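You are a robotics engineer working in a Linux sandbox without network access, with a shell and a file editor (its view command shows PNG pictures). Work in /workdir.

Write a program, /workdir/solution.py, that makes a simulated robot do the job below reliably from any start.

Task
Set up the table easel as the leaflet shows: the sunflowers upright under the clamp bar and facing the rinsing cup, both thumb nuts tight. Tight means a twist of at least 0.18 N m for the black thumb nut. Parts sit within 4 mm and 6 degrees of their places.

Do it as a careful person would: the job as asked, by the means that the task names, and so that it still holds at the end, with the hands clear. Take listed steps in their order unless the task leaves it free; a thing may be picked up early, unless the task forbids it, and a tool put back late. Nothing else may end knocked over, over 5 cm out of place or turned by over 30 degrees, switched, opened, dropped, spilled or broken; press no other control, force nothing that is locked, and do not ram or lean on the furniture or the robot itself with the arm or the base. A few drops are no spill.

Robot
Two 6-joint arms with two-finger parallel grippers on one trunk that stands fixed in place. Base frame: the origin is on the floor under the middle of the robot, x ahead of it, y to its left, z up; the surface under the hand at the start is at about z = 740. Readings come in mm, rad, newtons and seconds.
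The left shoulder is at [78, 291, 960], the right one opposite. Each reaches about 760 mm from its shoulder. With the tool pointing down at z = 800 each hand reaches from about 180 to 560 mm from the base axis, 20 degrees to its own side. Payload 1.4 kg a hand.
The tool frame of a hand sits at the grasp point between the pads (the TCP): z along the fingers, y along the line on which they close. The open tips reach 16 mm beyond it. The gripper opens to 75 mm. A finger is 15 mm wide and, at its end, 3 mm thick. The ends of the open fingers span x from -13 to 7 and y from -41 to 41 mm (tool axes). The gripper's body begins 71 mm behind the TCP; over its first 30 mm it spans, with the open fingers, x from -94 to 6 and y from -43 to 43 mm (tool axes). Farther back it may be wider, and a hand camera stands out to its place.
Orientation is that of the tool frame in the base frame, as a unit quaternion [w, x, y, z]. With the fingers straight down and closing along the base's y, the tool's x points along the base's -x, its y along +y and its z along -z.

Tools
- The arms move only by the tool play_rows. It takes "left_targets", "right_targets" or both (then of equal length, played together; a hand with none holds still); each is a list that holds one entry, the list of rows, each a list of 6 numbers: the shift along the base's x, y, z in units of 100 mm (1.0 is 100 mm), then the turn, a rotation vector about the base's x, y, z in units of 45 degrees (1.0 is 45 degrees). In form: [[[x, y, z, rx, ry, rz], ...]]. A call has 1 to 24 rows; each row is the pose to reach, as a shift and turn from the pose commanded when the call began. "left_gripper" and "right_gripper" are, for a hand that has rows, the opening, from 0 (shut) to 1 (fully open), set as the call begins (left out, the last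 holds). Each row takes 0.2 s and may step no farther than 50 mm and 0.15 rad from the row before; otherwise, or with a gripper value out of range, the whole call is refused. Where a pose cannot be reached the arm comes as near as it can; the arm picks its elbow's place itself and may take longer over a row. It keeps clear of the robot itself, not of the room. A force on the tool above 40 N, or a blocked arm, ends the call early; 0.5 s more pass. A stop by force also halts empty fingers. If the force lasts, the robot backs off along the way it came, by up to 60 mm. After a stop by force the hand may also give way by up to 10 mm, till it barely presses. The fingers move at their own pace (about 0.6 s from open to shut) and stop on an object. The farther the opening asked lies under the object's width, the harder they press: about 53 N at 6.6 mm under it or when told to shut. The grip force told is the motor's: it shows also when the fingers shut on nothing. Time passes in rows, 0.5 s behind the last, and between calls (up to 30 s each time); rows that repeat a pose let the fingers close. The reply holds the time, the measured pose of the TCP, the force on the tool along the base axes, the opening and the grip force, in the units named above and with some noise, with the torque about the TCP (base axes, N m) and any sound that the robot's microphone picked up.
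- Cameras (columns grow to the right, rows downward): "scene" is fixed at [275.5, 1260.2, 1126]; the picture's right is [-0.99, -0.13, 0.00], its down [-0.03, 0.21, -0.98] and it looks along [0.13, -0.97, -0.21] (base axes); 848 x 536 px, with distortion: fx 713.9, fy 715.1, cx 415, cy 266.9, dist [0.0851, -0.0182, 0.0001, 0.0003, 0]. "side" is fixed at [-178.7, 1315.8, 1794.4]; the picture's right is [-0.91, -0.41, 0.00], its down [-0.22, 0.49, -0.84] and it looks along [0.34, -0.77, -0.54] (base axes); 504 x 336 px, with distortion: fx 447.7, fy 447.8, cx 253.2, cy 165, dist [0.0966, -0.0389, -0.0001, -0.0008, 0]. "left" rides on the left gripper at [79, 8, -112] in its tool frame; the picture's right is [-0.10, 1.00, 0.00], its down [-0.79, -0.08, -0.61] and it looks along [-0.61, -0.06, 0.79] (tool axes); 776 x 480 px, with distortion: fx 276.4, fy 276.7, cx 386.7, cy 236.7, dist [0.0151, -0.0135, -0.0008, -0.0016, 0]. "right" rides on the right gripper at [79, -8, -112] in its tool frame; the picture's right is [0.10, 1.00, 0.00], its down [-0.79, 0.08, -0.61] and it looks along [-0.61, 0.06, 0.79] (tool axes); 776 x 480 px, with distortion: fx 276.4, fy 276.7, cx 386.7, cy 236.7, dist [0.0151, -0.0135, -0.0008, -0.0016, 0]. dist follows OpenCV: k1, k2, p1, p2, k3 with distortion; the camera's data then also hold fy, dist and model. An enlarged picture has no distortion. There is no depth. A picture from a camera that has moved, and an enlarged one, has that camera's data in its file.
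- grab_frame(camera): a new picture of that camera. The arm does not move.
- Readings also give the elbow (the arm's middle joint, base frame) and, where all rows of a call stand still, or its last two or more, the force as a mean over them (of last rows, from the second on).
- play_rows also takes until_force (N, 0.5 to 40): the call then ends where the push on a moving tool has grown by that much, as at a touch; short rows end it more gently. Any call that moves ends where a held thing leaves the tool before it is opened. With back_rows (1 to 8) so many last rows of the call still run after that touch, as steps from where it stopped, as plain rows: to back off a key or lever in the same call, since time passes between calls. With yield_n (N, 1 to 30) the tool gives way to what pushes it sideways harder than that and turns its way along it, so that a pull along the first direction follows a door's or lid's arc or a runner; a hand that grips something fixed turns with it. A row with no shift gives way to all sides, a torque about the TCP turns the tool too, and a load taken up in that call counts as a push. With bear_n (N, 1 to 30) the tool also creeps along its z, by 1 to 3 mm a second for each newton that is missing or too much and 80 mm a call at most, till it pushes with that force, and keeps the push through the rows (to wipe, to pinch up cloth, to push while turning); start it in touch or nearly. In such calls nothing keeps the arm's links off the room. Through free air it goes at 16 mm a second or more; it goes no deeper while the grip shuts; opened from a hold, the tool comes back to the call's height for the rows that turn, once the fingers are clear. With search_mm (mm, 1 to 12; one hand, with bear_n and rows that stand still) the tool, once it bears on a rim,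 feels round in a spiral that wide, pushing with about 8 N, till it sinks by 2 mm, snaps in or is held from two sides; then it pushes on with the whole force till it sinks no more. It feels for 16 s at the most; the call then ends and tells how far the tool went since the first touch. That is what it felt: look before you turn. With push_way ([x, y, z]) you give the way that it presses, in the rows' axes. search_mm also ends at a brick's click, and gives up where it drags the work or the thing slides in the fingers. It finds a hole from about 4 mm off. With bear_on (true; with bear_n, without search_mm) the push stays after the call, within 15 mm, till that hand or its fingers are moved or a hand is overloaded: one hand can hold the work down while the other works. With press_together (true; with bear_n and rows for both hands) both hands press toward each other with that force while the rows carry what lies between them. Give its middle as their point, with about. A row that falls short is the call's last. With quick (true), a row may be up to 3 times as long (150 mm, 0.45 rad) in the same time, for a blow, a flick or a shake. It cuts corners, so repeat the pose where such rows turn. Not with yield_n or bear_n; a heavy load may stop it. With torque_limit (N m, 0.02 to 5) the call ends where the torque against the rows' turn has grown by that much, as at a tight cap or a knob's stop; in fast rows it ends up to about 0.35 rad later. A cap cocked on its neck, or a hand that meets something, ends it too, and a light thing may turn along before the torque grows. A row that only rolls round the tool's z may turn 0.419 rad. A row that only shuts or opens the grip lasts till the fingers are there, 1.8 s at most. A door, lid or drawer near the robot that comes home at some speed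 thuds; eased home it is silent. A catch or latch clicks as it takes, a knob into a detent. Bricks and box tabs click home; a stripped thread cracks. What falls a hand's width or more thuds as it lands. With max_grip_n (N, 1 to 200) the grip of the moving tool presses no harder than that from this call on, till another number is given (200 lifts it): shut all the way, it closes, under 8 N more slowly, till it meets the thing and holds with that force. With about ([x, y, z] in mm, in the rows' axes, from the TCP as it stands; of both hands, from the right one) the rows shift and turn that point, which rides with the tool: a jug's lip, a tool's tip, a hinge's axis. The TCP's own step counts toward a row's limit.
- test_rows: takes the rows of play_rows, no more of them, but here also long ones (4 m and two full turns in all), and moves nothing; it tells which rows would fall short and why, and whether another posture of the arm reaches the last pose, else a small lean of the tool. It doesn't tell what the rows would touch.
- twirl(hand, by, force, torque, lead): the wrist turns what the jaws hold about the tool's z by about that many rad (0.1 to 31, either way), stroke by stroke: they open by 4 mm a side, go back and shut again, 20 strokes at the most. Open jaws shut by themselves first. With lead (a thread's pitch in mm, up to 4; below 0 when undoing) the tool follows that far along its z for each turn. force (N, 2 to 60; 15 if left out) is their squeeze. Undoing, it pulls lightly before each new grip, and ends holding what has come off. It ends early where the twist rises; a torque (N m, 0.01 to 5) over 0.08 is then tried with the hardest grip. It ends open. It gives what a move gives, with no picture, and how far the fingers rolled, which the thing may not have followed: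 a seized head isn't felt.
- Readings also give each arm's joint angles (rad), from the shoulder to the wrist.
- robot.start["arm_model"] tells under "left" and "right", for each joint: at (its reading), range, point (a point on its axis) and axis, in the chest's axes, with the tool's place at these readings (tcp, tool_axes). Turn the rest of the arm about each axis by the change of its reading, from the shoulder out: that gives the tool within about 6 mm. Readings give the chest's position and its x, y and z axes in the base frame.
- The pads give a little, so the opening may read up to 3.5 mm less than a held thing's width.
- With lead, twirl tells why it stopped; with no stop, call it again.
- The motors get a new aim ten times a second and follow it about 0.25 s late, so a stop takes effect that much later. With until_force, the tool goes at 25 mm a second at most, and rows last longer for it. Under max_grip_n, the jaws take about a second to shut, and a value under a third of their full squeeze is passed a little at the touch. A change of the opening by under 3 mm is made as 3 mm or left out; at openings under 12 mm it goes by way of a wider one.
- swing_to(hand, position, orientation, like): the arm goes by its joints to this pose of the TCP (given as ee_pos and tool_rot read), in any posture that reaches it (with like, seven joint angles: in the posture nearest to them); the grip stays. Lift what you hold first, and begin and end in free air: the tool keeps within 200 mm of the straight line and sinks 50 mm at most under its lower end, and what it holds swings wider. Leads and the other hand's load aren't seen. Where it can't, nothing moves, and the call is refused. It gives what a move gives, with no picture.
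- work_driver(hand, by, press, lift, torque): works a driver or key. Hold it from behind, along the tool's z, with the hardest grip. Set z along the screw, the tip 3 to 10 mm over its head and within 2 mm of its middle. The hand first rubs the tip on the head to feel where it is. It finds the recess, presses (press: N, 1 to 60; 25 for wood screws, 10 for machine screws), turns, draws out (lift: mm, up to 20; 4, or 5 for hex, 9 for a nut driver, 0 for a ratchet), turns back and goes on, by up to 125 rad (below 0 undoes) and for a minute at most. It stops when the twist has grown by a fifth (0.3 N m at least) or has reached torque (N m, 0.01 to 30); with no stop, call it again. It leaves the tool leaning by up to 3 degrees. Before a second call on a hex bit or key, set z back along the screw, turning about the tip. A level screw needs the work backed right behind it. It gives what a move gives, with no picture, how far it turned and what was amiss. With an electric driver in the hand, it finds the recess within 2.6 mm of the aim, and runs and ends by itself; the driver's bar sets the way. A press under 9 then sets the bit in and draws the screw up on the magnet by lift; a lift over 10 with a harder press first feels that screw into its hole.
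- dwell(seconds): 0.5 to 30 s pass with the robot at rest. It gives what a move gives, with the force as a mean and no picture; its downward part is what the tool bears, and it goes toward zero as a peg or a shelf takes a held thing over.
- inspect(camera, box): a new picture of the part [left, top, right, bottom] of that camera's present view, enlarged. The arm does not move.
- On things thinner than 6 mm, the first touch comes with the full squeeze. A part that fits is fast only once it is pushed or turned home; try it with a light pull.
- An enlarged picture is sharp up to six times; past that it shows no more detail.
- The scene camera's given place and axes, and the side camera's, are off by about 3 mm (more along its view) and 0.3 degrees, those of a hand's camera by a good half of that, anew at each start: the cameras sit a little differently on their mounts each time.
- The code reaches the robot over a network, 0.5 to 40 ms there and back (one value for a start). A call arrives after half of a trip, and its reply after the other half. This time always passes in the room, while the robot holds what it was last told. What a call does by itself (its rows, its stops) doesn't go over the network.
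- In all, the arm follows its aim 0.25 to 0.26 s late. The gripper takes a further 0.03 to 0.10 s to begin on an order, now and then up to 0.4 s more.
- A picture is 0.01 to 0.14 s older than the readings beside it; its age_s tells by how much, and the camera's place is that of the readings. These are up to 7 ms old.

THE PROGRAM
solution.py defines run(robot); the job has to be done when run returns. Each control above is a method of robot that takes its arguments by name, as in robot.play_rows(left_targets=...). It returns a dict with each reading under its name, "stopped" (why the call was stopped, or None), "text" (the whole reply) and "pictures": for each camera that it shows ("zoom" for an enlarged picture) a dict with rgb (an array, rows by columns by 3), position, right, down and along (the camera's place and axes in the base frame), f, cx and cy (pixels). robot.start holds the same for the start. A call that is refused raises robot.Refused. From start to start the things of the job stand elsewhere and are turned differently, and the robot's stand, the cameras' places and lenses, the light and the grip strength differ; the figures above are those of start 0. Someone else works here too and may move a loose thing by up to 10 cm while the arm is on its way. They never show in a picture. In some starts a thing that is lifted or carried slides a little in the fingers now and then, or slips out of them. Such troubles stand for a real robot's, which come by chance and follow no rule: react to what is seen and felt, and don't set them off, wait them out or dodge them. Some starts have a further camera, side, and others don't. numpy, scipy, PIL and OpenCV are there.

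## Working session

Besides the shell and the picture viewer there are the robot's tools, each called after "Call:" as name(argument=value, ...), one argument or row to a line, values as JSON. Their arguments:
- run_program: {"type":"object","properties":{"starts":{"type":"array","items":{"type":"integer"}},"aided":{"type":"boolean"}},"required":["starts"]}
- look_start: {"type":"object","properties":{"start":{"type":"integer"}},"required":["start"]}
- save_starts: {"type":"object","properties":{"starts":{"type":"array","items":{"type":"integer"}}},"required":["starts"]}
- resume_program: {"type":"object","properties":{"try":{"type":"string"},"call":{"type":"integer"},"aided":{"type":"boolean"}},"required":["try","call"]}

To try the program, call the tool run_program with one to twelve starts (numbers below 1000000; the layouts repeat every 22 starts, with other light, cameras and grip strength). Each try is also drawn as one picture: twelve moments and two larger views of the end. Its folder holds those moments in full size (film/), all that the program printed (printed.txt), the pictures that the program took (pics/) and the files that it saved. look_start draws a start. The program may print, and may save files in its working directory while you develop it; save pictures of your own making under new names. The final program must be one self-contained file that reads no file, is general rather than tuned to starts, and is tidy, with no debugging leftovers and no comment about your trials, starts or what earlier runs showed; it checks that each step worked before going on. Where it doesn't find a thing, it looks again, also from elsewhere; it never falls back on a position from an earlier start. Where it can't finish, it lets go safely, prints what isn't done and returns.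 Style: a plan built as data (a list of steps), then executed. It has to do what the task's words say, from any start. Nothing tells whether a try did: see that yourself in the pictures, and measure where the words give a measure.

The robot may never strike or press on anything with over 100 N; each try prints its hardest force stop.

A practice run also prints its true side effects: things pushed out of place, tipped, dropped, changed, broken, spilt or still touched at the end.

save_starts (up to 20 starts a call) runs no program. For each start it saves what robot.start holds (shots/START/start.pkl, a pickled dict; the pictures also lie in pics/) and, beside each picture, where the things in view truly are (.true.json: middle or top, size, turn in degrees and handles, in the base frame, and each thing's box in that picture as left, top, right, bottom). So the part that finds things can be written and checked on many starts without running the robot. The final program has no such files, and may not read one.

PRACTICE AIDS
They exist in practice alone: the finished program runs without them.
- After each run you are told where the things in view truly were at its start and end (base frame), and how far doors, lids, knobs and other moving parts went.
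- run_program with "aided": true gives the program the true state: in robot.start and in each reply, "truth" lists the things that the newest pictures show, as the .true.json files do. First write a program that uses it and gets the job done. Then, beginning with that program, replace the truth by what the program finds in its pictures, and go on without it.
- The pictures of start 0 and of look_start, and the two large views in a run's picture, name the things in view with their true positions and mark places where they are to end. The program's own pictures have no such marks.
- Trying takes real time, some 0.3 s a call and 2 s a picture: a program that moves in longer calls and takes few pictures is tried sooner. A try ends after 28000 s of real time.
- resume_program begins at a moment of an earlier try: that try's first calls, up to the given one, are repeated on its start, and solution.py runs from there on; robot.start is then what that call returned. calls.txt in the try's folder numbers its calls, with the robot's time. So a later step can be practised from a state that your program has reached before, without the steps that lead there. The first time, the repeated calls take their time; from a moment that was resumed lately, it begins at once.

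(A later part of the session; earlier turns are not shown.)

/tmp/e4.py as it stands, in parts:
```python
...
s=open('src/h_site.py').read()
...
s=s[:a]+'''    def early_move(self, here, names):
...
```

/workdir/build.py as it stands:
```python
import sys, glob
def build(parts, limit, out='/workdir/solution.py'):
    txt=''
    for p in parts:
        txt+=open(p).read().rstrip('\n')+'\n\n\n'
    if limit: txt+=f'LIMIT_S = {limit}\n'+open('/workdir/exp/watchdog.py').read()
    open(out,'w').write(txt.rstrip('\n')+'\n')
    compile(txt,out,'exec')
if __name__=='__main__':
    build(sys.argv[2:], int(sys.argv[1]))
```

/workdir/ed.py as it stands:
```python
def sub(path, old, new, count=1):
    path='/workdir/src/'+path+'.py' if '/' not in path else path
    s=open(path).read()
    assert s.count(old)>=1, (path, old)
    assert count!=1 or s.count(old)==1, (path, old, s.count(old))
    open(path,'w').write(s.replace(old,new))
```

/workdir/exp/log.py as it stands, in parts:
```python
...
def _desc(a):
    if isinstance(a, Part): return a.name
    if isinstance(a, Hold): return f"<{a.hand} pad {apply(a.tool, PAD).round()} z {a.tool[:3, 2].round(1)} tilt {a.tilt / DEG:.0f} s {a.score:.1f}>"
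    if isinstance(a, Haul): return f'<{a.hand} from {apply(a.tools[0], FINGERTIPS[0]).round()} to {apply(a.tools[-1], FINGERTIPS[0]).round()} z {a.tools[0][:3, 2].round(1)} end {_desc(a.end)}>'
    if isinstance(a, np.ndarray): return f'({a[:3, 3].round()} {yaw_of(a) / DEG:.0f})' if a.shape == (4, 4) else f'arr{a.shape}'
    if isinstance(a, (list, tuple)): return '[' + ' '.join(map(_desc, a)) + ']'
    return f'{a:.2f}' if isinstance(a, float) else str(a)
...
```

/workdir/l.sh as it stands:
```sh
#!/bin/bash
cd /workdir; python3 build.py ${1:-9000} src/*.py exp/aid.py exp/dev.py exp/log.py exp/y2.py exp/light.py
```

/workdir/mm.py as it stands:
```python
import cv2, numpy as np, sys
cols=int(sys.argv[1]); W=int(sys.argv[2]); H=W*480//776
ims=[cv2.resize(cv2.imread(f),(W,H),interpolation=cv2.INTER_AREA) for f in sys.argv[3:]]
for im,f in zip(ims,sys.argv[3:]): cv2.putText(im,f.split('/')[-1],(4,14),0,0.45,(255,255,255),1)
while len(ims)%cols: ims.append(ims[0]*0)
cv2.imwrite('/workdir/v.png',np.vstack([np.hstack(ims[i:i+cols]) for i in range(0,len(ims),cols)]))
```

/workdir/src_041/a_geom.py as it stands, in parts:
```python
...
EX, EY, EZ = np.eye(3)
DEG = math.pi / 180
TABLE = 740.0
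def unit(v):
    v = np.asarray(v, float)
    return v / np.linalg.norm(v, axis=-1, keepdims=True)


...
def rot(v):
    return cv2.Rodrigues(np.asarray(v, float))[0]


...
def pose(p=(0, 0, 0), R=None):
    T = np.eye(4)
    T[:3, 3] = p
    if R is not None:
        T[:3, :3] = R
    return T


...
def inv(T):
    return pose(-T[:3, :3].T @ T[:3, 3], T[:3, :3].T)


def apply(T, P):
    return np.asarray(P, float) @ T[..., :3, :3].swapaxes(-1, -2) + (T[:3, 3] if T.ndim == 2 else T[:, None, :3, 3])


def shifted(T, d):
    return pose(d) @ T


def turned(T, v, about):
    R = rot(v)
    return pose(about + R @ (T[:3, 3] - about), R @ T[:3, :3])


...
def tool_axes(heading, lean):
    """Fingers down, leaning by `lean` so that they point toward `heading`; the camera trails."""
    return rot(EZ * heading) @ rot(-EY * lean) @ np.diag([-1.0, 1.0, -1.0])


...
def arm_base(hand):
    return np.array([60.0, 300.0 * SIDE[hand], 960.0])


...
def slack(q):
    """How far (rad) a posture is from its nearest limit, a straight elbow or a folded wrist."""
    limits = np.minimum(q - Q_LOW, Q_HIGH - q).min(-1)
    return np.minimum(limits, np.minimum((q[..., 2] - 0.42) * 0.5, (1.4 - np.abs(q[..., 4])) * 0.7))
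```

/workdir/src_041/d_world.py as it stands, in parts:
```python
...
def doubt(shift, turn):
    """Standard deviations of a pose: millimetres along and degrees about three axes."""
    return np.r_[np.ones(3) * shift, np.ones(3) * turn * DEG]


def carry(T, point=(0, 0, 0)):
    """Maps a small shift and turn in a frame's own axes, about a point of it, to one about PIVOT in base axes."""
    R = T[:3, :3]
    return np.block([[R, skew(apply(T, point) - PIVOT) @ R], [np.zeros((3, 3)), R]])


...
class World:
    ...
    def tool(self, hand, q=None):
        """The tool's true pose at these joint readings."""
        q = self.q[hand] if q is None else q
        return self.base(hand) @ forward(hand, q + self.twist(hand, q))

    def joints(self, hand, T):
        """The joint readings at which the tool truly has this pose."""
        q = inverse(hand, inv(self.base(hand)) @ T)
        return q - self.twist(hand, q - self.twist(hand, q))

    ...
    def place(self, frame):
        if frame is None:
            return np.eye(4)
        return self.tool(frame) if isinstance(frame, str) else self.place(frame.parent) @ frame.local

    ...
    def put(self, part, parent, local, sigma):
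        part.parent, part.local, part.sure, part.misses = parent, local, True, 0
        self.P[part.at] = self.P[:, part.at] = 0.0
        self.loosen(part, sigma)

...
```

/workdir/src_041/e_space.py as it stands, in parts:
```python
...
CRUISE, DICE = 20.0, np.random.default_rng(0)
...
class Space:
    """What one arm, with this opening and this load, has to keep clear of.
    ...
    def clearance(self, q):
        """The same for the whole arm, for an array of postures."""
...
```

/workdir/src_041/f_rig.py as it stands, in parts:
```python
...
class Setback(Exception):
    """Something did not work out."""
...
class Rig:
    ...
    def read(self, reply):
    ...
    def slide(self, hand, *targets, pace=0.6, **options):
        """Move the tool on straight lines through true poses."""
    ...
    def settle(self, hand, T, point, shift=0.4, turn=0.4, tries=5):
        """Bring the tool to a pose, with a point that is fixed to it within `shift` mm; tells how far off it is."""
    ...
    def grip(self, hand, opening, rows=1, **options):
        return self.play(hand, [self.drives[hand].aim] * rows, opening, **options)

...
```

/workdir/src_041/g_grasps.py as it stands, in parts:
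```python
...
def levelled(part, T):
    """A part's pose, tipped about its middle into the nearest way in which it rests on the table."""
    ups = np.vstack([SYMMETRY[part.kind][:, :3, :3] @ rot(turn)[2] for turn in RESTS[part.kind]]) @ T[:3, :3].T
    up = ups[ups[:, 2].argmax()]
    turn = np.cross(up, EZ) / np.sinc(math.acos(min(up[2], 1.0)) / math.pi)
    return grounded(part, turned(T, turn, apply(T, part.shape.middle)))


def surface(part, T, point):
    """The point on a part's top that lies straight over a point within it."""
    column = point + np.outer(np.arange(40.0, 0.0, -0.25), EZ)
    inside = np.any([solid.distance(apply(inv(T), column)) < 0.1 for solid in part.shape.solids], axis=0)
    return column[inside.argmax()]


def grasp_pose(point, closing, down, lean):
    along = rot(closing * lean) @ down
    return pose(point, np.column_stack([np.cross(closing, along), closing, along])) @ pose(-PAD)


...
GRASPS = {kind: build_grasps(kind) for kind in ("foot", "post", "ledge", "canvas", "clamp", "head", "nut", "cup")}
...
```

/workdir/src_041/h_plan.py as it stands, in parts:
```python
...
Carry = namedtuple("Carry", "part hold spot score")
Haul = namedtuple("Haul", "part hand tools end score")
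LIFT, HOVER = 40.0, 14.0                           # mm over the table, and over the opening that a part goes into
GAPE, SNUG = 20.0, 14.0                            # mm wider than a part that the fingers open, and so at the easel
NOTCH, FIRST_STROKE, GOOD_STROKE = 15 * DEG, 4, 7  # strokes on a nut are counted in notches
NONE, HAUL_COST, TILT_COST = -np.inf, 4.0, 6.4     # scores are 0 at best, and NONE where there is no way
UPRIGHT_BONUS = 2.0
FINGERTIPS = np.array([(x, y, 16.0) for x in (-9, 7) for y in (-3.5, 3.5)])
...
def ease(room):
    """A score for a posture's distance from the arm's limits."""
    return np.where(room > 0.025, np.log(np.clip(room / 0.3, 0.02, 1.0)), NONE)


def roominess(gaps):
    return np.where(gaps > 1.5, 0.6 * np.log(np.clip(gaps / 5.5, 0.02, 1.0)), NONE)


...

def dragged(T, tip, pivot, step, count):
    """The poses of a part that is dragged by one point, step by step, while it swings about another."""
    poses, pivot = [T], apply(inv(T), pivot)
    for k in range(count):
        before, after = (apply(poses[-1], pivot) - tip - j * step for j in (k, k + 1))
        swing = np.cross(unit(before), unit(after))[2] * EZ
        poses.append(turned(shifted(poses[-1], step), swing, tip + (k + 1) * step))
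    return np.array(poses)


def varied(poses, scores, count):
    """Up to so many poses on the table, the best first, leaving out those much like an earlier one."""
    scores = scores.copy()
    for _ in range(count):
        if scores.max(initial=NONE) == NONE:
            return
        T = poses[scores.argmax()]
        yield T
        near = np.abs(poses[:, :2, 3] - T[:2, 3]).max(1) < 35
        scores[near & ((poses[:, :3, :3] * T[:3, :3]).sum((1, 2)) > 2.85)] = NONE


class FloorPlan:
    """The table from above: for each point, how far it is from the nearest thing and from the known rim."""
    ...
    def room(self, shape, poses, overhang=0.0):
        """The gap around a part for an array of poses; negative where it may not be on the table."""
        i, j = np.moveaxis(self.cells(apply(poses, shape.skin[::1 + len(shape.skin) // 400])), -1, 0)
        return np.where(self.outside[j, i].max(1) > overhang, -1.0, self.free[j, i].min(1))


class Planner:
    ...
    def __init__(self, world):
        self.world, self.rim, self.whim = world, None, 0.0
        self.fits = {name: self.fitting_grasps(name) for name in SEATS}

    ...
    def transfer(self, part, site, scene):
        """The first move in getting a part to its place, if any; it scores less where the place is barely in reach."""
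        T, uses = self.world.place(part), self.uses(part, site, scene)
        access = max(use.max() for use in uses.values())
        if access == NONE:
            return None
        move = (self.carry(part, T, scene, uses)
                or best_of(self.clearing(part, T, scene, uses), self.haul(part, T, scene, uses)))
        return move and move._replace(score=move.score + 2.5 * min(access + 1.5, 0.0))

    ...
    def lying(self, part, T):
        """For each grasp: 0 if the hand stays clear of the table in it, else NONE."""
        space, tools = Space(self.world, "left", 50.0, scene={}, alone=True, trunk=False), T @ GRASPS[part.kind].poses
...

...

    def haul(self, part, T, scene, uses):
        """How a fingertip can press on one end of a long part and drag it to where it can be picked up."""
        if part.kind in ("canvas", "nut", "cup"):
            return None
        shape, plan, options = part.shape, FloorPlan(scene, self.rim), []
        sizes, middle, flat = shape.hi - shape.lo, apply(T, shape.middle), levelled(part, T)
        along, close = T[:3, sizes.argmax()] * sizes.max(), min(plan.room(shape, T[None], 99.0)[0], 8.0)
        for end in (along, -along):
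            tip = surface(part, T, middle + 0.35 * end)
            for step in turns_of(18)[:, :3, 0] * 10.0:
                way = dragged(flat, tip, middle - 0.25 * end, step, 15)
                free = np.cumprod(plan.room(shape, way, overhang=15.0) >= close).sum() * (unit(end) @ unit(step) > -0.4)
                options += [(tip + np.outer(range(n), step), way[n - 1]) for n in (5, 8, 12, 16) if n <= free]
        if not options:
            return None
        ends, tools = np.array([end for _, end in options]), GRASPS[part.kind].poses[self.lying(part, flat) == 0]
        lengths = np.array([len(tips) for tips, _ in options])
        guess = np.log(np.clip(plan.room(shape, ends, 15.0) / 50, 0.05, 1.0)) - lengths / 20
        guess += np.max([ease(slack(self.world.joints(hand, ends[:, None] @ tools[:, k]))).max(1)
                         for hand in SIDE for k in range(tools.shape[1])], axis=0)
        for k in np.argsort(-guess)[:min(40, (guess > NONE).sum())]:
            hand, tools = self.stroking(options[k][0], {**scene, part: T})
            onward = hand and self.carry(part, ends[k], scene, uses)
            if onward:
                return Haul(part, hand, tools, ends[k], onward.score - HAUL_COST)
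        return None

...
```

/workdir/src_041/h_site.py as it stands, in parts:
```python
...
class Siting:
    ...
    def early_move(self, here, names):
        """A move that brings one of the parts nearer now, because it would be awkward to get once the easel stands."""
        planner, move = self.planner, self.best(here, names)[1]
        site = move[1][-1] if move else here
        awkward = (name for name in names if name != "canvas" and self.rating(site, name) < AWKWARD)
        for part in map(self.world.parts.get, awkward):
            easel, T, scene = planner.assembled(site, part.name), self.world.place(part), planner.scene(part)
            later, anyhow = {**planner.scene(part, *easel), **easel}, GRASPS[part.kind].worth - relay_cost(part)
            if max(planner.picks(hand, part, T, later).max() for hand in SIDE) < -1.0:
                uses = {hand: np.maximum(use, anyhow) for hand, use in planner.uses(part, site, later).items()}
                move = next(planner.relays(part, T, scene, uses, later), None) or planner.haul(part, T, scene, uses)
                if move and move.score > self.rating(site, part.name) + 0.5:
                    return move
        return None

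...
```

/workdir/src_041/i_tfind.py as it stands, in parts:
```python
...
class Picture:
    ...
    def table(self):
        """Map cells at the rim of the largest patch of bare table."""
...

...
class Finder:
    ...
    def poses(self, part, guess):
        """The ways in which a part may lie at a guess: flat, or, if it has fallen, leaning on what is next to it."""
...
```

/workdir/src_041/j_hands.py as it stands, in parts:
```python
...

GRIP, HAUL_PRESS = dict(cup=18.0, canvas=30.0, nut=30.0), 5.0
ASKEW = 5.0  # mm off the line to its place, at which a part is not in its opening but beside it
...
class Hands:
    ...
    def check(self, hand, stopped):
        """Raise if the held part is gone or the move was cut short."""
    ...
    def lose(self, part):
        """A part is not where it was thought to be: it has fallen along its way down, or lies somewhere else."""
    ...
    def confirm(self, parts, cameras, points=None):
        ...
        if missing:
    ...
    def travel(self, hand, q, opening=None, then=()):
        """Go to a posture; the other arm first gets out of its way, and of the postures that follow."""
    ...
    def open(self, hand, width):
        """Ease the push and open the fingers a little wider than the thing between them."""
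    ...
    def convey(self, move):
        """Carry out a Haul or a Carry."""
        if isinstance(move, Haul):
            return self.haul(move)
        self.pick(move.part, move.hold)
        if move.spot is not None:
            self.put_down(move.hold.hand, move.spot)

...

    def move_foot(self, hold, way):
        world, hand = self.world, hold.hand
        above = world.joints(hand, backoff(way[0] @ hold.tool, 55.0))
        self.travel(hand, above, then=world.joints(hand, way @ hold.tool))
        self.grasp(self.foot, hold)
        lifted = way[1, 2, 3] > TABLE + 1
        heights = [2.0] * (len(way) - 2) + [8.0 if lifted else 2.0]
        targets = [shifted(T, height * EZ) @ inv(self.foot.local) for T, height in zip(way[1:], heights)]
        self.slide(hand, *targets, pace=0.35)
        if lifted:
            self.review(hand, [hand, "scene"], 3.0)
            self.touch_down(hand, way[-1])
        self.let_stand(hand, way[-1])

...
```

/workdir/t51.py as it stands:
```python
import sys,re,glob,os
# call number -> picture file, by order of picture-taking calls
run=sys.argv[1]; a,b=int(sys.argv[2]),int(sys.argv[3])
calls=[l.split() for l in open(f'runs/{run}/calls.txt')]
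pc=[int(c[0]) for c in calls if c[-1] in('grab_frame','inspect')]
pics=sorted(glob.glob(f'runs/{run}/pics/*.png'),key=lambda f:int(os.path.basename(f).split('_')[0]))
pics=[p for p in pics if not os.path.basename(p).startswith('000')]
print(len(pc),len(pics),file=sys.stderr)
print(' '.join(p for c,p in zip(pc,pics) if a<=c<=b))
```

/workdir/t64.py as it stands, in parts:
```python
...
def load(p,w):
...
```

```bash
cd /workdir; cat > t70.py <<'EOF'
import pickle,sys,numpy as np
np.set_printoptions(precision=1,suppress=True,linewidth=200)
run=sys.argv[1]; c=pickle.load(open(f'/workdir/runs/{run}/calls.pkl','rb'))
for rng in sys.argv[2:]:
    a,b=map(int,rng.split('-')); print('--')
    for n,k,kw,r,d in c:
        if a<=n<=b and k=='play_rows':
            h='left' if 'left_targets' in kw else 'right'
            rows=np.array(kw[h+'_targets'][0]); aim=d[h][0][:3,3]+100*rows[-1,:3]
            print(n,h,len(rows),'t',r['time'],'aim',aim,'is',np.array(r[h+'_ee_pos']),'F',np.array(r[h+'_contact_force']),'w',r[h+'_width'],r['stopped'] and 'STOP')
EOF
python3 t70.py 043_start85 40-47 382-387 397-403 414-419 429-434 444-449 475-481 508-513 637-641; python3 t70.py 041_start63 368-377 384-392;  python3 t70.py 041_start71 122-130
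```

```text
--
41 right 4 t 65.6 aim [599.5 -81.  765.6] is [603.  -82.8 775.1] F [-0.5 -0.9  1.3] w 0.0 None
42 right 2 t 66.6 aim [598.1 -81.6 762.3] is [602.2 -83.3 772.4] F [0.9 0.4 1.6] w 0.0 None
43 right 1 t 67.3 aim [585.7 -86.6 743.5] is [596.9 -84.2 763.3] F [1.6 0.3 3.2] w 0.0 None
44 right 2 t 68.3 aim [568.5 -99.5 717.3] is [597.5 -87.3 761.8] F [-1.6 -1.5  7.3] w 0.0 None
45 right 8 t 70.5 aim [632.3 -46.7 723.9] is [656.8 -44.4 763.7] F [-6.7 -4.4  5.5] w 0.0 None
46 right 1 t 71.2 aim [653.8 -43.7 755.7] is [659.1 -44.3 766.9] F [ 5.5  1.8 -0.7] w 0.0 None
47 right 4 t 72.5 aim [660.5 -41.5 818.6] is [659.1 -46.7 802. ] F [ 4.4  1.3 -3. ] w 19.9 None
--
382 right 5 t 415.8 aim [ 640.  -163.1  763.3] is [ 643.3 -162.5  776.2] F [-0.5  0.   1.5] w 0.0 None
383 right 1 t 416.6 aim [ 628.9 -164.3  746. ] is [ 641.3 -162.3  770.1] F [-7.4 -1.2  4.1] w 0.0 None
384 right 2 t 417.5 aim [ 611.1 -168.   721.1] is [ 641.2 -162.6  768.9] F [-1.4 -0.8  8. ] w 0.0 None
385 right 5 t 419.1 aim [ 583.8 -196.4  736.7] is [ 619.6 -182.6  769.3] F [2.6 1.9 4.1] w 0.0 None
386 right 2 t 420.0 aim [ 622.9 -183.   777.8] is [ 620.9 -181.   771.3] F [-2.6 -0.3 -0.4] w 0.0 None
387 right 4 t 421.4 aim [ 624.1 -181.5  822.6] is [ 621.  -181.1  808.7] F [ 0.2  0.3 -2. ] w 19.9 None
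--
397 left 5 t 433.9 aim [641.3 -63.4 776.7] is [642.2 -62.6 786.5] F [-1.   1.8  1.6] w 0.0 None
398 left 2 t 434.8 aim [640.2 -62.5 771. ] is [641.1 -62.3 777.9] F [-3.2  3.9  1.9] w 0.0 None
399 left 1 t 435.8 aim [626.9 -49.4 740.2] is [641.3 -58.8 773.3] F [-6.2  3.7  2.6] w 0.0 None
400 left 2 t 436.7 aim [604.3 -42.4 702.9] is [640.3 -60.9 771. ] F [1.2 0.4 5.5] w 0.0 None
401 left 5 t 438.7 aim [658.9 -39.1 710.4] is [678.9 -58.1 761.2] F [-10.8   4.3   6.4] w 0.0 None
402 left 1 t 439.5 aim [675.2 -52.5 747.9] is [678.1 -57.7 759.9] F [-10.8   6.    3.4] w 0.0 None
403 left 4 t 440.9 aim [675.4 -52.5 795.9] is [673.6 -53.2 781.7] F [ 9.1 -5.1 -3. ] w 19.9 None
--
414 left 5 t 452.9 aim [633.9 -72.1 777.5] is [634.6 -67.3 781.8] F [-6.8  4.6  3.5] w 0.0 None
415 left 1 t 453.6 aim [626.2 -55.2 748.2] is [635.6 -63.9 777.3] F [ 0.6 -0.2  2.8] w 0.0 None
416 left 2 t 454.6 aim [609.3 -40.9 710.8] is [636.  -63.5 775. ] F [-1.   0.7  7. ] w 0.0 None
417 left 5 t 456.1 aim [658.6 -44.5 718.3] is [677.4 -61.8 769.4] F [-9.6  5.   5.3] w 0.0 None
418 left 1 t 457.2 aim [675.9 -59.5 760.1] is [678.3 -62.7 770.9] F [-2.4  0.4  0.2] w 0.0 None
419 left 4 t 458.5 aim [679.5 -61.7 821. ] is [676.5 -61.4 806. ] F [ 0.2 -0.8 -1.3] w 19.9 None
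--
429 left 5 t 469.9 aim [639.4 -61.8 774. ] is [640.2 -57.  779.2] F [-5.3  2.8  1.8] w 0.0 None
430 left 1 t 470.6 aim [631.9 -54.9 751.6] is [640.6 -57.1 773.6] F [-0.4  0.   2.9] w 0.0 None
431 left 3 t 471.8 aim [607.9 -39.8 706.3] is [641.  -58.8 771. ] F [-3.3  2.   7.9] w 0.0 None
432 left 5 t 473.3 aim [662.2 -38.8 716.2] is [675.6 -54.  759. ] F [-2.6 -0.6  5.2] w 0.0 None
433 left 1 t 474.1 aim [674.9 -51.1 751. ] is [676.2 -54.8 760. ] F [-7.4  3.3  4.7] w 0.0 None
434 left 4 t 475.4 aim [677.5 -52.8 809.9] is [675.9 -51.9 796. ] F [ 2.9 -2.7 -2.3] w 19.9 None
--
444 left 4 t 481.1 aim [639.6 -59.6 776.6] is [637.7 -55.5 778.8] F [-0.4  1.   0.4] w 0.0 None
445 left 1 t 481.9 aim [624.5 -50.8 744.6] is [635.9 -55.3 772.9] F [-1.3  0.   3.5] w 0.0 None
446 left 2 t 482.8 aim [606.9 -37.1 707.6] is [636.5 -54.2 771.2] F [ 0.6 -0.1  5.6] w 0.0 None
447 left 5 t 484.4 aim [655.6 -55.1 717.9] is [672.1 -64.6 758.8] F [-9.8  5.2  5.8] w 0.0 None
448 left 1 t 485.1 aim [671.  -63.2 750.9] is [673.6 -64.9 760.3] F [-10.7   6.4   2.4] w 0.0 None
449 left 4 t 486.5 aim [674.5 -64.5 809.6] is [674.1 -62.5 796.3] F [ 2.4 -1.7 -2. ] w 19.9 None
--
475 left 5 t 509.1 aim [621.5 -73.  771.1] is [624.7 -71.8 782.5] F [ 4.1 -2.8  0.2] w 0.0 None
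476 left 1 t 509.9 aim [630.4 -67.8 778.5] is [627.7 -69.  783.8] F [-6.2  4.4  1.6] w 0.0 None
477 left 1 t 510.6 aim [618.5 -59.8 749.7] is [625.9 -67.9 777.9] F [-5.7  5.3  4.6] w 0.0 None
478 left 2 t 511.6 aim [601.  -47.8 713.1] is [627. -69. 776.] F [-2.6  1.2  7.6] w 0.0 None
479 left 8 t 513.7 aim [549.5  -2.3 732. ] is [569.  -22.6 763.5] F [ 5.3 -4.9  0.3] w 0.0 None
480 left 2 t 514.7 aim [572.7 -24.7 773.9] is [569.7 -22.9 765.5] F [ 0.8 -1.8 -2.1] w 0.0 None
481 left 4 t 516.0 aim [571.1 -22.9 813. ] is [569.9 -23.2 806. ] F [ 1.  -2.2 -1.9] w 19.9 None
--
508 left 5 t 538.4 aim [612.9 -70.3 790.6] is [611.9 -67.9 795.7] F [-8.5  6.6  3.7] w 0.0 None
509 left 1 t 539.1 aim [600.2 -60.2 760.2] is [610.4 -67.5 788.4] F [ 2.5 -1.9  3. ] w 0.0 None
510 left 2 t 540.1 aim [584.9 -47.1 724.4] is [611.2 -66.1 786.1] F [ 0.4 -0.7  6.4] w 0.0 None
511 left 12 t 543.0 aim [502.5  27.3 742.5] is [518.6  11.8 763.2] F [ 3.3 -4.6  0.1] w 0.0 None
512 left 1 t 543.8 aim [520.8  10.2 769.3] is [520.5  10.  767.1] F [ 2.1 -2.1 -2.8] w 0.0 None
513 left 4 t 545.1 aim [519.8  11.1 809. ] is [520.4  10.6 803.3] F [ 2.5 -1.2 -2.3] w 19.9 None
--
637 left 2 t 649.9 aim [621.1 -52.6 783.4] is [621.7 -56.3 795. ] F [-0.6  0.3  0.7] w 0.0 None
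638 left 1 t 650.9 aim [611.  -45.5 759.3] is [620.4 -55.4 788.8] F [ 5.4 -3.3  1.4] w 0.0 None
639 left 2 t 651.8 aim [591.8 -37.  725.4] is [619.7 -56.5 786.8] F [ 3.6 -2.   6.9] w 0.0 None
640 left 12 t 653.3 aim [506.6  35.1 742.6] is [598.5 -42.2 770.2] F [ 0.9  0.5 -0.4] w 0.0 STOP
641 left 1 t 654.0 aim [598.5 -42.2 770.2] is [598.  -42.  769.6] F [ 0.4 -0.8  0. ] w 0.0 None
--
368 right 13 t 418.2 aim [601.4 -90.1 809.5] is [602.6 -85.6 820.9] F [2.9 0.7 0.8] w 0.0 None
371 right 5 t 419.9 aim [599.3 -91.8 765.6] is [598.4 -89.6 773.3] F [-1.   0.   1.5] w 0.0 None
372 right 1 t 420.7 aim [601.3 -84.  769.3] is [600.4 -85.9 774.4] F [-5.2 -1.2  2.2] w 0.0 None
373 right 1 t 421.6 aim [588.5 -90.3 748.8] is [599.3 -87.6 769.3] F [-5.2 -0.8  4.1] w 0.0 None
374 right 2 t 422.5 aim [570.2 -98.2 723.1] is [598.6 -87.1 765.1] F [0.4 0.1 6.8] w 0.0 None
375 right 5 t 424.1 aim [621.8 -97.5 730.5] is [637.3 -84.8 765.7] F [-10.   -1.8   6. ] w 0.0 None
376 right 1 t 424.8 aim [637.1 -86.2 759.3] is [638.3 -83.4 768.1] F [-5.6 -1.2  0.6] w 0.0 None
377 right 4 t 426.2 aim [643.4 -83.5 822.6] is [637.8 -83.4 806.6] F [-3.7 -1.  -2.2] w 20.1 None
--
386 right 4 t 432.0 aim [637.8 -81.1 765.5] is [640.3 -81.6 776.4] F [1.9 0.6 1.7] w 0.0 None
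387 right 2 t 433.0 aim [637.  -80.7 761.4] is [640.2 -80.6 772.8] F [ 0.  -0.1  1.9] w 0.0 None
388 right 1 t 433.7 aim [623.  -85.4 740.7] is [637.  -81.6 764.5] F [-1.5 -0.7  4.9] w 0.0 None
389 right 2 t 434.7 aim [602.5 -93.  711.2] is [636.6 -81.8 761.8] F [-3.3 -1.1  8.8] w 0.0 None
390 right 5 t 436.2 aim [656.9 -92.9 721.3] is [675.3 -79.7 763.7] F [-10.2  -1.5   4.8] w 0.0 None
391 right 1 t 437.2 aim [673.5 -80.7 756.2] is [676.  -78.5 764.6] F [-8.7 -2.5  1.7] w 0.0 None
392 right 4 t 438.7 aim [679.9 -77.8 821. ] is [676.9 -77.5 807.4] F [ 8.4  2.8 -2.6] w 20.1 None
--
123 right 4 t 159.9 aim [ 319.5 -262.6  782.7] is [ 322.1 -262.7  785.6] F [ 1.2 -0.4  2.2] w 0.0 None
124 right 1 t 160.7 aim [ 317.2 -264.8  776.9] is [ 320.5 -263.5  781.7] F [0.9 0.3 3.7] w 0.0 None
125 right 2 t 161.7 aim [ 312.3 -266.1  772.5] is [ 320.3 -263.7  781.4] F [2.9 0.  7.6] w 0.0 None
126 right 5 t 163.2 aim [ 276.6 -238.4  776.1] is [ 296.8 -241.4  781.9] F [ 4.1 -0.6  4.5] w 0.0 None
127 right 1 t 164.0 aim [ 297.6 -240.9  783.5] is [ 297.4 -242.5  782. ] F [ 4.2  0.1 -1. ] w 0.0 None
128 right 4 t 165.3 aim [ 300.8 -243.5  826. ] is [ 297.1 -243.8  820.5] F [ 0.4  0.8 -3.1] w 20.1 None
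```

```bash
cd /workdir; python3 mm.py 2 700 $(python3 t51.py 043_start85 395 396) $(python3 t51.py 043_start85 506 507)
```

```text
992 992
992 992
```

View /workdir/v.png

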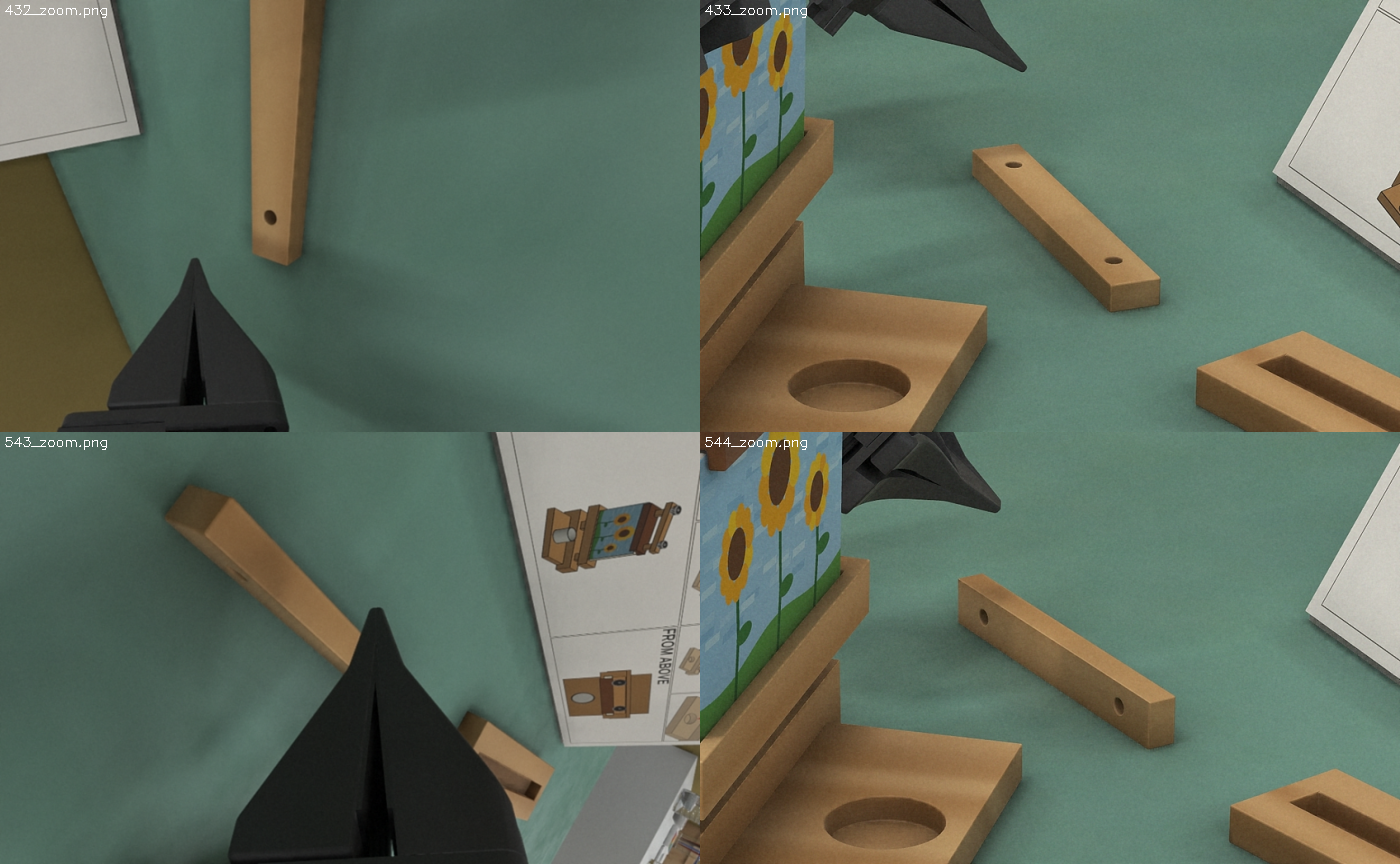

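```bash
cd /workdir; cat > e10.py <<'EOF'
from ed import sub
import re
def cut(name, start, end, new=''):
    p = f'/workdir/src/{name}.py'; s = open(p).read(); i = s.index(start); j = s.index(end, i) if end else len(s)
    open(p, 'w').write(s[:i] + new + s[j:])
cut('g_grasps', 'def surface(', 'def grasp_pose(')
cut('h_plan', 'def dragged(', 'def varied(')
sub('h_plan', 'Haul = namedtuple("Haul", "part hand tools end score")', 'Shove = namedtuple("Shove", "part hand tools end score")')
sub('h_plan', 'NONE, HAUL_COST, TILT_COST = -np.inf, 4.0, 6.4     #', 'NONE, SHOVE_COST, TILT_COST = -np.inf, 4.0, 6.4    #')
sub('h_plan', 'self.haul(part, T, scene, uses)', 'self.shove(part, T, scene, uses)')
sub('h_plan', 'def varied(', '''def swings(part, T):
    """Pushes on the side of a long part that swing it about its far end: the fingertip's way, and the part's."""
    sizes, middle = part.shape.hi - part.shape.lo, apply(T, part.shape.middle)
    for end in np.outer((1, -1), T[:3, sizes.argmax()] * sizes.max()):
        for sense in (1, -1):
            ahead = sense * unit(np.cross(EZ, end))
            turns = np.array([turned(np.eye(4), sense * k * 6 * DEG * EZ, middle - 0.45 * end) for k in range(11)])
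            side = middle + ((apply(T, part.shape.corners) - middle) @ ahead).min() * ahead
            for share, run_up in ((0.35, 14.0), (0.35, 28.0), (0.17, 14.0), (0.17, 28.0)):
                tip = np.r_[(side + share * end)[:2], TABLE + 3.0]
                tips, starts = (apply(turns, point[None])[:, 0] for point in (tip, tip - run_up * ahead))
                for n in (3, 5, 7, 9, 11):
                    yield np.vstack([starts[0], tips[:n], starts[n - 1]]), turns[:n] @ T


def varied(''')
cut('h_plan', '    def haul(', None, '''    def shove(self, part, T, scene, uses):
        """How a fingertip can push a long part round to where it can be picked up."""
        if part.kind in ("canvas", "nut", "cup"):
            return None
        shape, plan, flat = part.shape, FloorPlan(scene, self.rim), levelled(part, T)
        close = min(plan.room(shape, T[None], 99.0)[0], 8.0)
        options = [(tips, way[-1]) for tips, way in swings(part, flat) if plan.room(shape, way, 15.0).min() >= close]
        if not options:
            return None
        ends, tools = np.array([end for _, end in options]), GRASPS[part.kind].poses[self.lying(part, flat) == 0]
        guess = np.log(np.clip(plan.room(shape, ends, 15.0) / 50, 0.05, 1.0)) - DICE.uniform(0, self.whim, len(ends))
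        guess += np.max([ease(slack(self.world.joints(hand, ends[:, None] @ tools[:, k]))).max(1)
                         for hand in SIDE for k in range(tools.shape[1])], axis=0)
        for k in np.argsort(-guess, kind="stable")[:min(60, (guess > NONE).sum())]:
            hand, tools = self.stroking(options[k][0], {**scene, part: T}, scene, {**scene, part: ends[k]})
            onward = hand and self.carry(part, ends[k], scene, uses)
            if onward:
                return Shove(part, hand, tools, ends[k], onward.score - SHOVE_COST)
        return None

    def stroking(self, tips, before, between, after):
        """The hand, and its poses, in which the shut fingers' lowest corner best goes through these points.

        It comes down to the first point in one scene, goes on in another and rises from the last in a third.
        """
        best = NONE, None, None
        for hand in SIDE:
            out = tips[0] - arm_base(hand)
            bearing = math.atan2(out[1], out[0])
            turns = np.array([pose(R=tool_axes(bearing + heading * DEG, lean * DEG) @ rot(EZ * roll * DEG))
                              for heading in range(-60, 61, 20) for lean in (10, 20, 30, 39, 47)
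                              for roll in (0, -45, 45, -90, 90)])
            corners = apply(turns, FINGERTIPS)
            turns[:, :3, 3] = -corners[np.arange(len(turns)), corners[..., 2].argmin(1)]
            tools = np.array([shifted(turns, tip) for tip in tips])
            raised = self.world.joints(hand, shifted(tools[[0, -1]], LIFT * EZ))
            q = self.world.joints(hand, shifted(tools, 4.0 * EZ))
            scores = ease(slack(np.concatenate([q, raised])).min(0)) - turns[:, 2, 2] - 0.2 * np.abs(q[0, :, 5])
            for scene, stages in ((before, (q[0], raised[0])), (after, (q[-1], raised[1])), (between, q[1:-1:2])):
                space = Space(self.world, hand, 0.0, scene=scene, alone=True)
                for postures in stages:
                    left = scores > best[0]
                    if left.any():
                        scores[left] += roominess(space.clearance(postures[left]) - 2.5)
            if scores.max() > best[0]:
                best = scores.max(), hand, tools[:, scores.argmax()]
        return best[1:]
''')
sub('h_plan', 'def stroking(self, tips, before, between, after):', 'def stroking(self, tips, before, during, after):')
sub('h_plan', '(between, q[1:-1:2])', '(during, q[1:-1:2])')
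sub('h_site', 'planner.haul(part, T, scene, uses)', 'planner.shove(part, T, scene, uses)')
sub('j_hands', 'GRIP, HAUL_PRESS = dict(cup=18.0, canvas=30.0, nut=30.0), 5.0', 'GRIP = dict(cup=18.0, canvas=30.0, nut=30.0)')
sub('j_hands', '''"""Carry out a Haul or a Carry."""
        if isinstance(move, Haul):
            return self.haul(move)''', '''"""Carry out a Shove or a Carry."""
        if isinstance(move, Shove):
            return self.shove(move)''')
cut('j_hands', '    def haul(', '    def move_foot(', '''    def shove(self, move):
        """Set the shut fingers down beside a part and push it over the table."""
        world, part, hand, before = self.world, move.part, move.hand, self.world.place(move.part)
        above = world.joints(hand, shifted(move.tools[0], LIFT * EZ))
        self.travel(hand, above, 0.0, then=world.joints(hand, move.tools))
        self.confirm([part], [hand, "scene"])
        tip = min(apply(move.tools[0], FINGERTIPS), key=lambda corner: corner[2])
        shift = (apply(world.place(part) @ inv(before), tip) - tip) * (1, 1, 0)
        if np.linalg.norm(shift) > 18:
            raise Setback(f"the {part.kind} has moved")
        tools = shifted(move.tools, shift)
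        self.slide(hand, shifted(tools[0], 4 * EZ), pace=0.3)
        self.rig.settle(hand, tools[0], tip + shift, 2.0, 2.0, 2)
        stopped = self.rig.slide(hand, *tools[1:], pace=0.2)
        world.put(part, None, move.end, doubt(20.0, 10.0))
        self.lose(part)
        self.slide(hand, shifted(world.tool(hand), LIFT * EZ), pace=0.35)
        self.check(hand, stopped or self.rig.grip(hand, GAPE))

''')
EOF
python3 e10.py; sed -i 's/isinstance(a, Haul)/isinstance(a, Shove)/; s/'"'haul'"'/'"'shove'"'/' exp/log.py; grep -n -i "haul" src/*.py exp/*.py mock.py | head; ./l.sh 11000; awk 'length>120' src/*.py; cat mock.py | head -80
```

```text
import pickle, json, glob, time, os, sys
import solution as S, numpy as np
from scipy.spatial.transform import Rotation
WIDTH=[0]
if hasattr(S,'Hands'):
    _shut=S.Hands.shut
    def shut(self,part,hold,*a): WIDTH[0]=hold.width-0.8; return _shut(self,part,hold,*a)
    S.Hands.shut=shut; S.World.see=lambda *a,**k:{}; S.FRICTION*=0.01; S.KEEP[0]=False
    def scan(self,*a):
        if not self.world.parts['foot'].known: S.aid_init(self.world,self.rig.robot.start['truth'],1.0); leaflet(self.world); jitter(self.world); P=self.rim(); lo,hi=P.min(0)-(25,60),P.max(0)+(25,60); self.patches=[np.rint((np.array([[lo],[(lo[0],hi[1])],[hi],[(hi[0],lo[1])]])-S.MAP_CORNER)/S.MAP_CELL).astype(np.int32)]*3
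        for p in self.world.present(): p.sure=True
    S.Finder.scan=scan; S.Eyes.watch=lambda *a,**k:[]; _sink=S.Hands.sink; S.STIFFNESS*=1000
if hasattr(S,'Wrench'):
    _draw=S.Wrench.draw
    def draw(self,hand,*a):
        m=self.rig.robot._r; m.r[hand+'_ft_torque']=[0,0,0.6 if len(a[-1])>10 else 0.1]; r=_draw(self,hand,*a); m.r[hand+'_ft_torque']=[0,0,0]; return r
    S.Wrench.draw=draw
def leaflet(w):
    p=w.parts['leaflet']
    if p.known: return
    plan=S.FloorPlan({q:w.place(q) for q in w.present()},np.array([[0,-800,0],[1100,-800,0],[1100,800,0],[0,800,0.]]))
    rng=np.random.default_rng(int(abs(w.parts['cup'].local[0,3])))
    for k in range(300):
        T=S.flat_pose(rng.uniform(650,780+k/3),rng.uniform(-220,55),rng.uniform(-101,-81)*S.DEG)
        if plan.room(p.shape,T[None],99)[0]>15: break
    w.put(p,None,T,S.doubt(1,1))
JIT=[None]
def jitter(w):
    if JIT[0] is None: return
    rng=np.random.default_rng(JIT[0]); shift=np.r_[rng.normal(0,5,2),0]
    for p in w.present(): p.local=S.shifted(p.local,shift)
    for name in rng.choice(list(S.SEATS)+['foot'],2,replace=False):
        if name=='canvas': continue
        p=w.parts[name]; P=np.vstack([S.apply(q.local,q.shape.corners) for q in w.present()])
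        plan=S.FloorPlan({q:w.place(q) for q in w.present() if q is not p},P)
        for k in range(100):
            a=rng.uniform(0,7); m=S.apply(p.local,p.shape.middle); T=S.shifted(S.turned(p.local,S.EZ*rng.normal(0,0.15),m),rng.uniform(30,100)*np.array([np.cos(a),np.sin(a),0]))
            if plan.room(p.shape,T[None],15)[0]>10 and np.hypot(*(S.apply(T,p.shape.middle)[:2]))<820: print('MOVED',name,(T-p.local)[:2,3].round()); p.local=T; break
class Mock:
    Refused=type('Refused',(Exception,),{})
    def __init__(s,n):
        s.start=pickle.load(open(f'/workdir/shots/{n}/start.pkl','rb'))
        th={}
        for f in glob.glob(f'/workdir/shots/{n}/pics/*.true.json'):
            for t in json.load(open(f))['things']: th[(t['name'],tuple(t['centre']))]=t
        s.start['truth']=list(th.values()); s.n=0; s.rows=0; s.r=dict(s.start,**{'left_mean force':[0,0,0],'right_mean force':[0,0,0]},left_ft_torque=[0,0,0],right_ft_torque=[0,0,0],time=0,stopped=None,pictures={},text='')
        s.T={h:S.forward(h,S.joints_of(h,s.start[h+'_joint angles'])) for h in S.SIDE}
    def play_rows(s,**k):
        s.n+=1
        for h in S.SIDE:
            if h+'_targets' in k:
                rows=np.array(k[h+'_targets'][0]); s.rows+=len(rows); assert len(rows)<=24
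                r=rows[-1]; T=s.T[h]; s.T[h]=T=S.pose(T[:3,3]+100*r[:3],S.rot(r[3:]*np.pi/4)@T[:3,:3]); q=S.inverse(h,T); sg=S.SIDE[h]
                s.r[h+'_joint angles']=[-sg*q[0],q[1],0,q[2],q[3],sg*q[4]+np.pi/2,sg*q[5]]; s.r[h+'_ee_pos']=list(T[:3,3])
                if h+'_gripper' in k: s.r[h+'_width']=75*k[h+'_gripper'] or WIDTH[0]; s.r[h+'_grasp_force']=50
        return dict(s.r)
    def adopt(s,rig):
        for h in S.SIDE:
            s.T[h]=rig.drives[h].aim; s.play_rows(**{h+'_targets':[[[0]*6]],h+'_gripper':rig.world.opening[h]/75})
    def dwell(s,**k): return dict(s.r)
    def pic(s,c): p=dict(s.start['pictures'][c]); p['rgb']=p['rgb']*0; return p
    def grab_frame(s,camera): s.n+=1; return dict(pictures={camera:s.pic(camera)})
    def inspect(s,camera,box): s.n+=1; return dict(pictures={'zoom':s.pic(camera)})
if __name__=='__main__':
    os.chdir('/tmp')
    for n in map(int,sys.argv[1:]):
        JIT[0]=n if n>=22 else None; m=Mock(n%22); t=time.time(); S.run(m); print(n,m.n,m.rows,round(time.time()-t),flush=True); os.system(f'mkdir -p mk{n}; mv log.txt step*.pkl mk{n}/')
```

```bash
cd /workdir; ls; wc -l src/*.py; diff -rq src src_041; cat l.sh; cat resume.txt
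```

```text
a.txt
an1.py
an2.py
an3.py
an4.py
an5.py
b.sh
b.txt
ba.pkl
ba.py
build.py
case.py
d.sh
drop.txt
e1.py
e10.py
e2.py
e3.py
ed.py
ev.py
exp
final_026.py
final_030.py
final_041.py
final_042.py
judge.py
judge2.py
k0.py
l.sh
lay.py
m_left.png
m_right.png
m_scene.png
mk.py
mm.py
mock.py
mon.sh
mon.txt
mont.py
off.py
ortho.py
pics
probe.py
resume.txt
runs
shots
slant.txt
solution.py
src
src_024
src_025
src_026
src_030
src_041
src_slant
st1.py
st2.py
start0
t1.py
t10.py
t11.py
t12.py
t13.py
t14.py
t15.py
t2.py
t20.py
t21.py
t22.py
t3.py
t30.py
t31.py
t32.py
t33.py
t34.py
t35.py
t36.py
t37.py
t38.py
t4.py
t40.py
t41.py
t42.py
t5.py
t50.py
t51.py
t52.py
t6.py
t60.py
t61.py
t62.py
t63.py
t64.py
t7.py
t70.py
t8.py
t9.py
t_ekf.py
v.png
   161 src/a_geom.py
   208 src/b_shapes.py
   178 src/c_view.py
   284 src/d_world.py
   129 src/e_space.py
   151 src/f_rig.py
   113 src/g_grasps.py
   354 src/h_plan.py
   125 src/h_site.py
   177 src/i_sight.py
   286 src/i_tfind.py
   435 src/j_hands.py
   102 src/k_nuts.py
   213 src/l_job.py
  2916 total
Files src/g_grasps.py and src_041/g_grasps.py differ
Files src/h_plan.py and src_041/h_plan.py differ
Files src/h_site.py and src_041/h_site.py differ
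Files src/j_hands.py and src_041/j_hands.py differ
#!/bin/bash
cd /workdir; python3 build.py ${1:-9000} src/*.py exp/aid.py exp/dev.py exp/log.py exp/y2.py exp/light.py
/workdir/runs/034_start52/over_canvas.pkl 294.1 clamp
/workdir/runs/034_start56/over_canvas.pkl 329.5 clamp
/workdir/runs/034_start58/over_canvas.pkl 268.2 clamp
```

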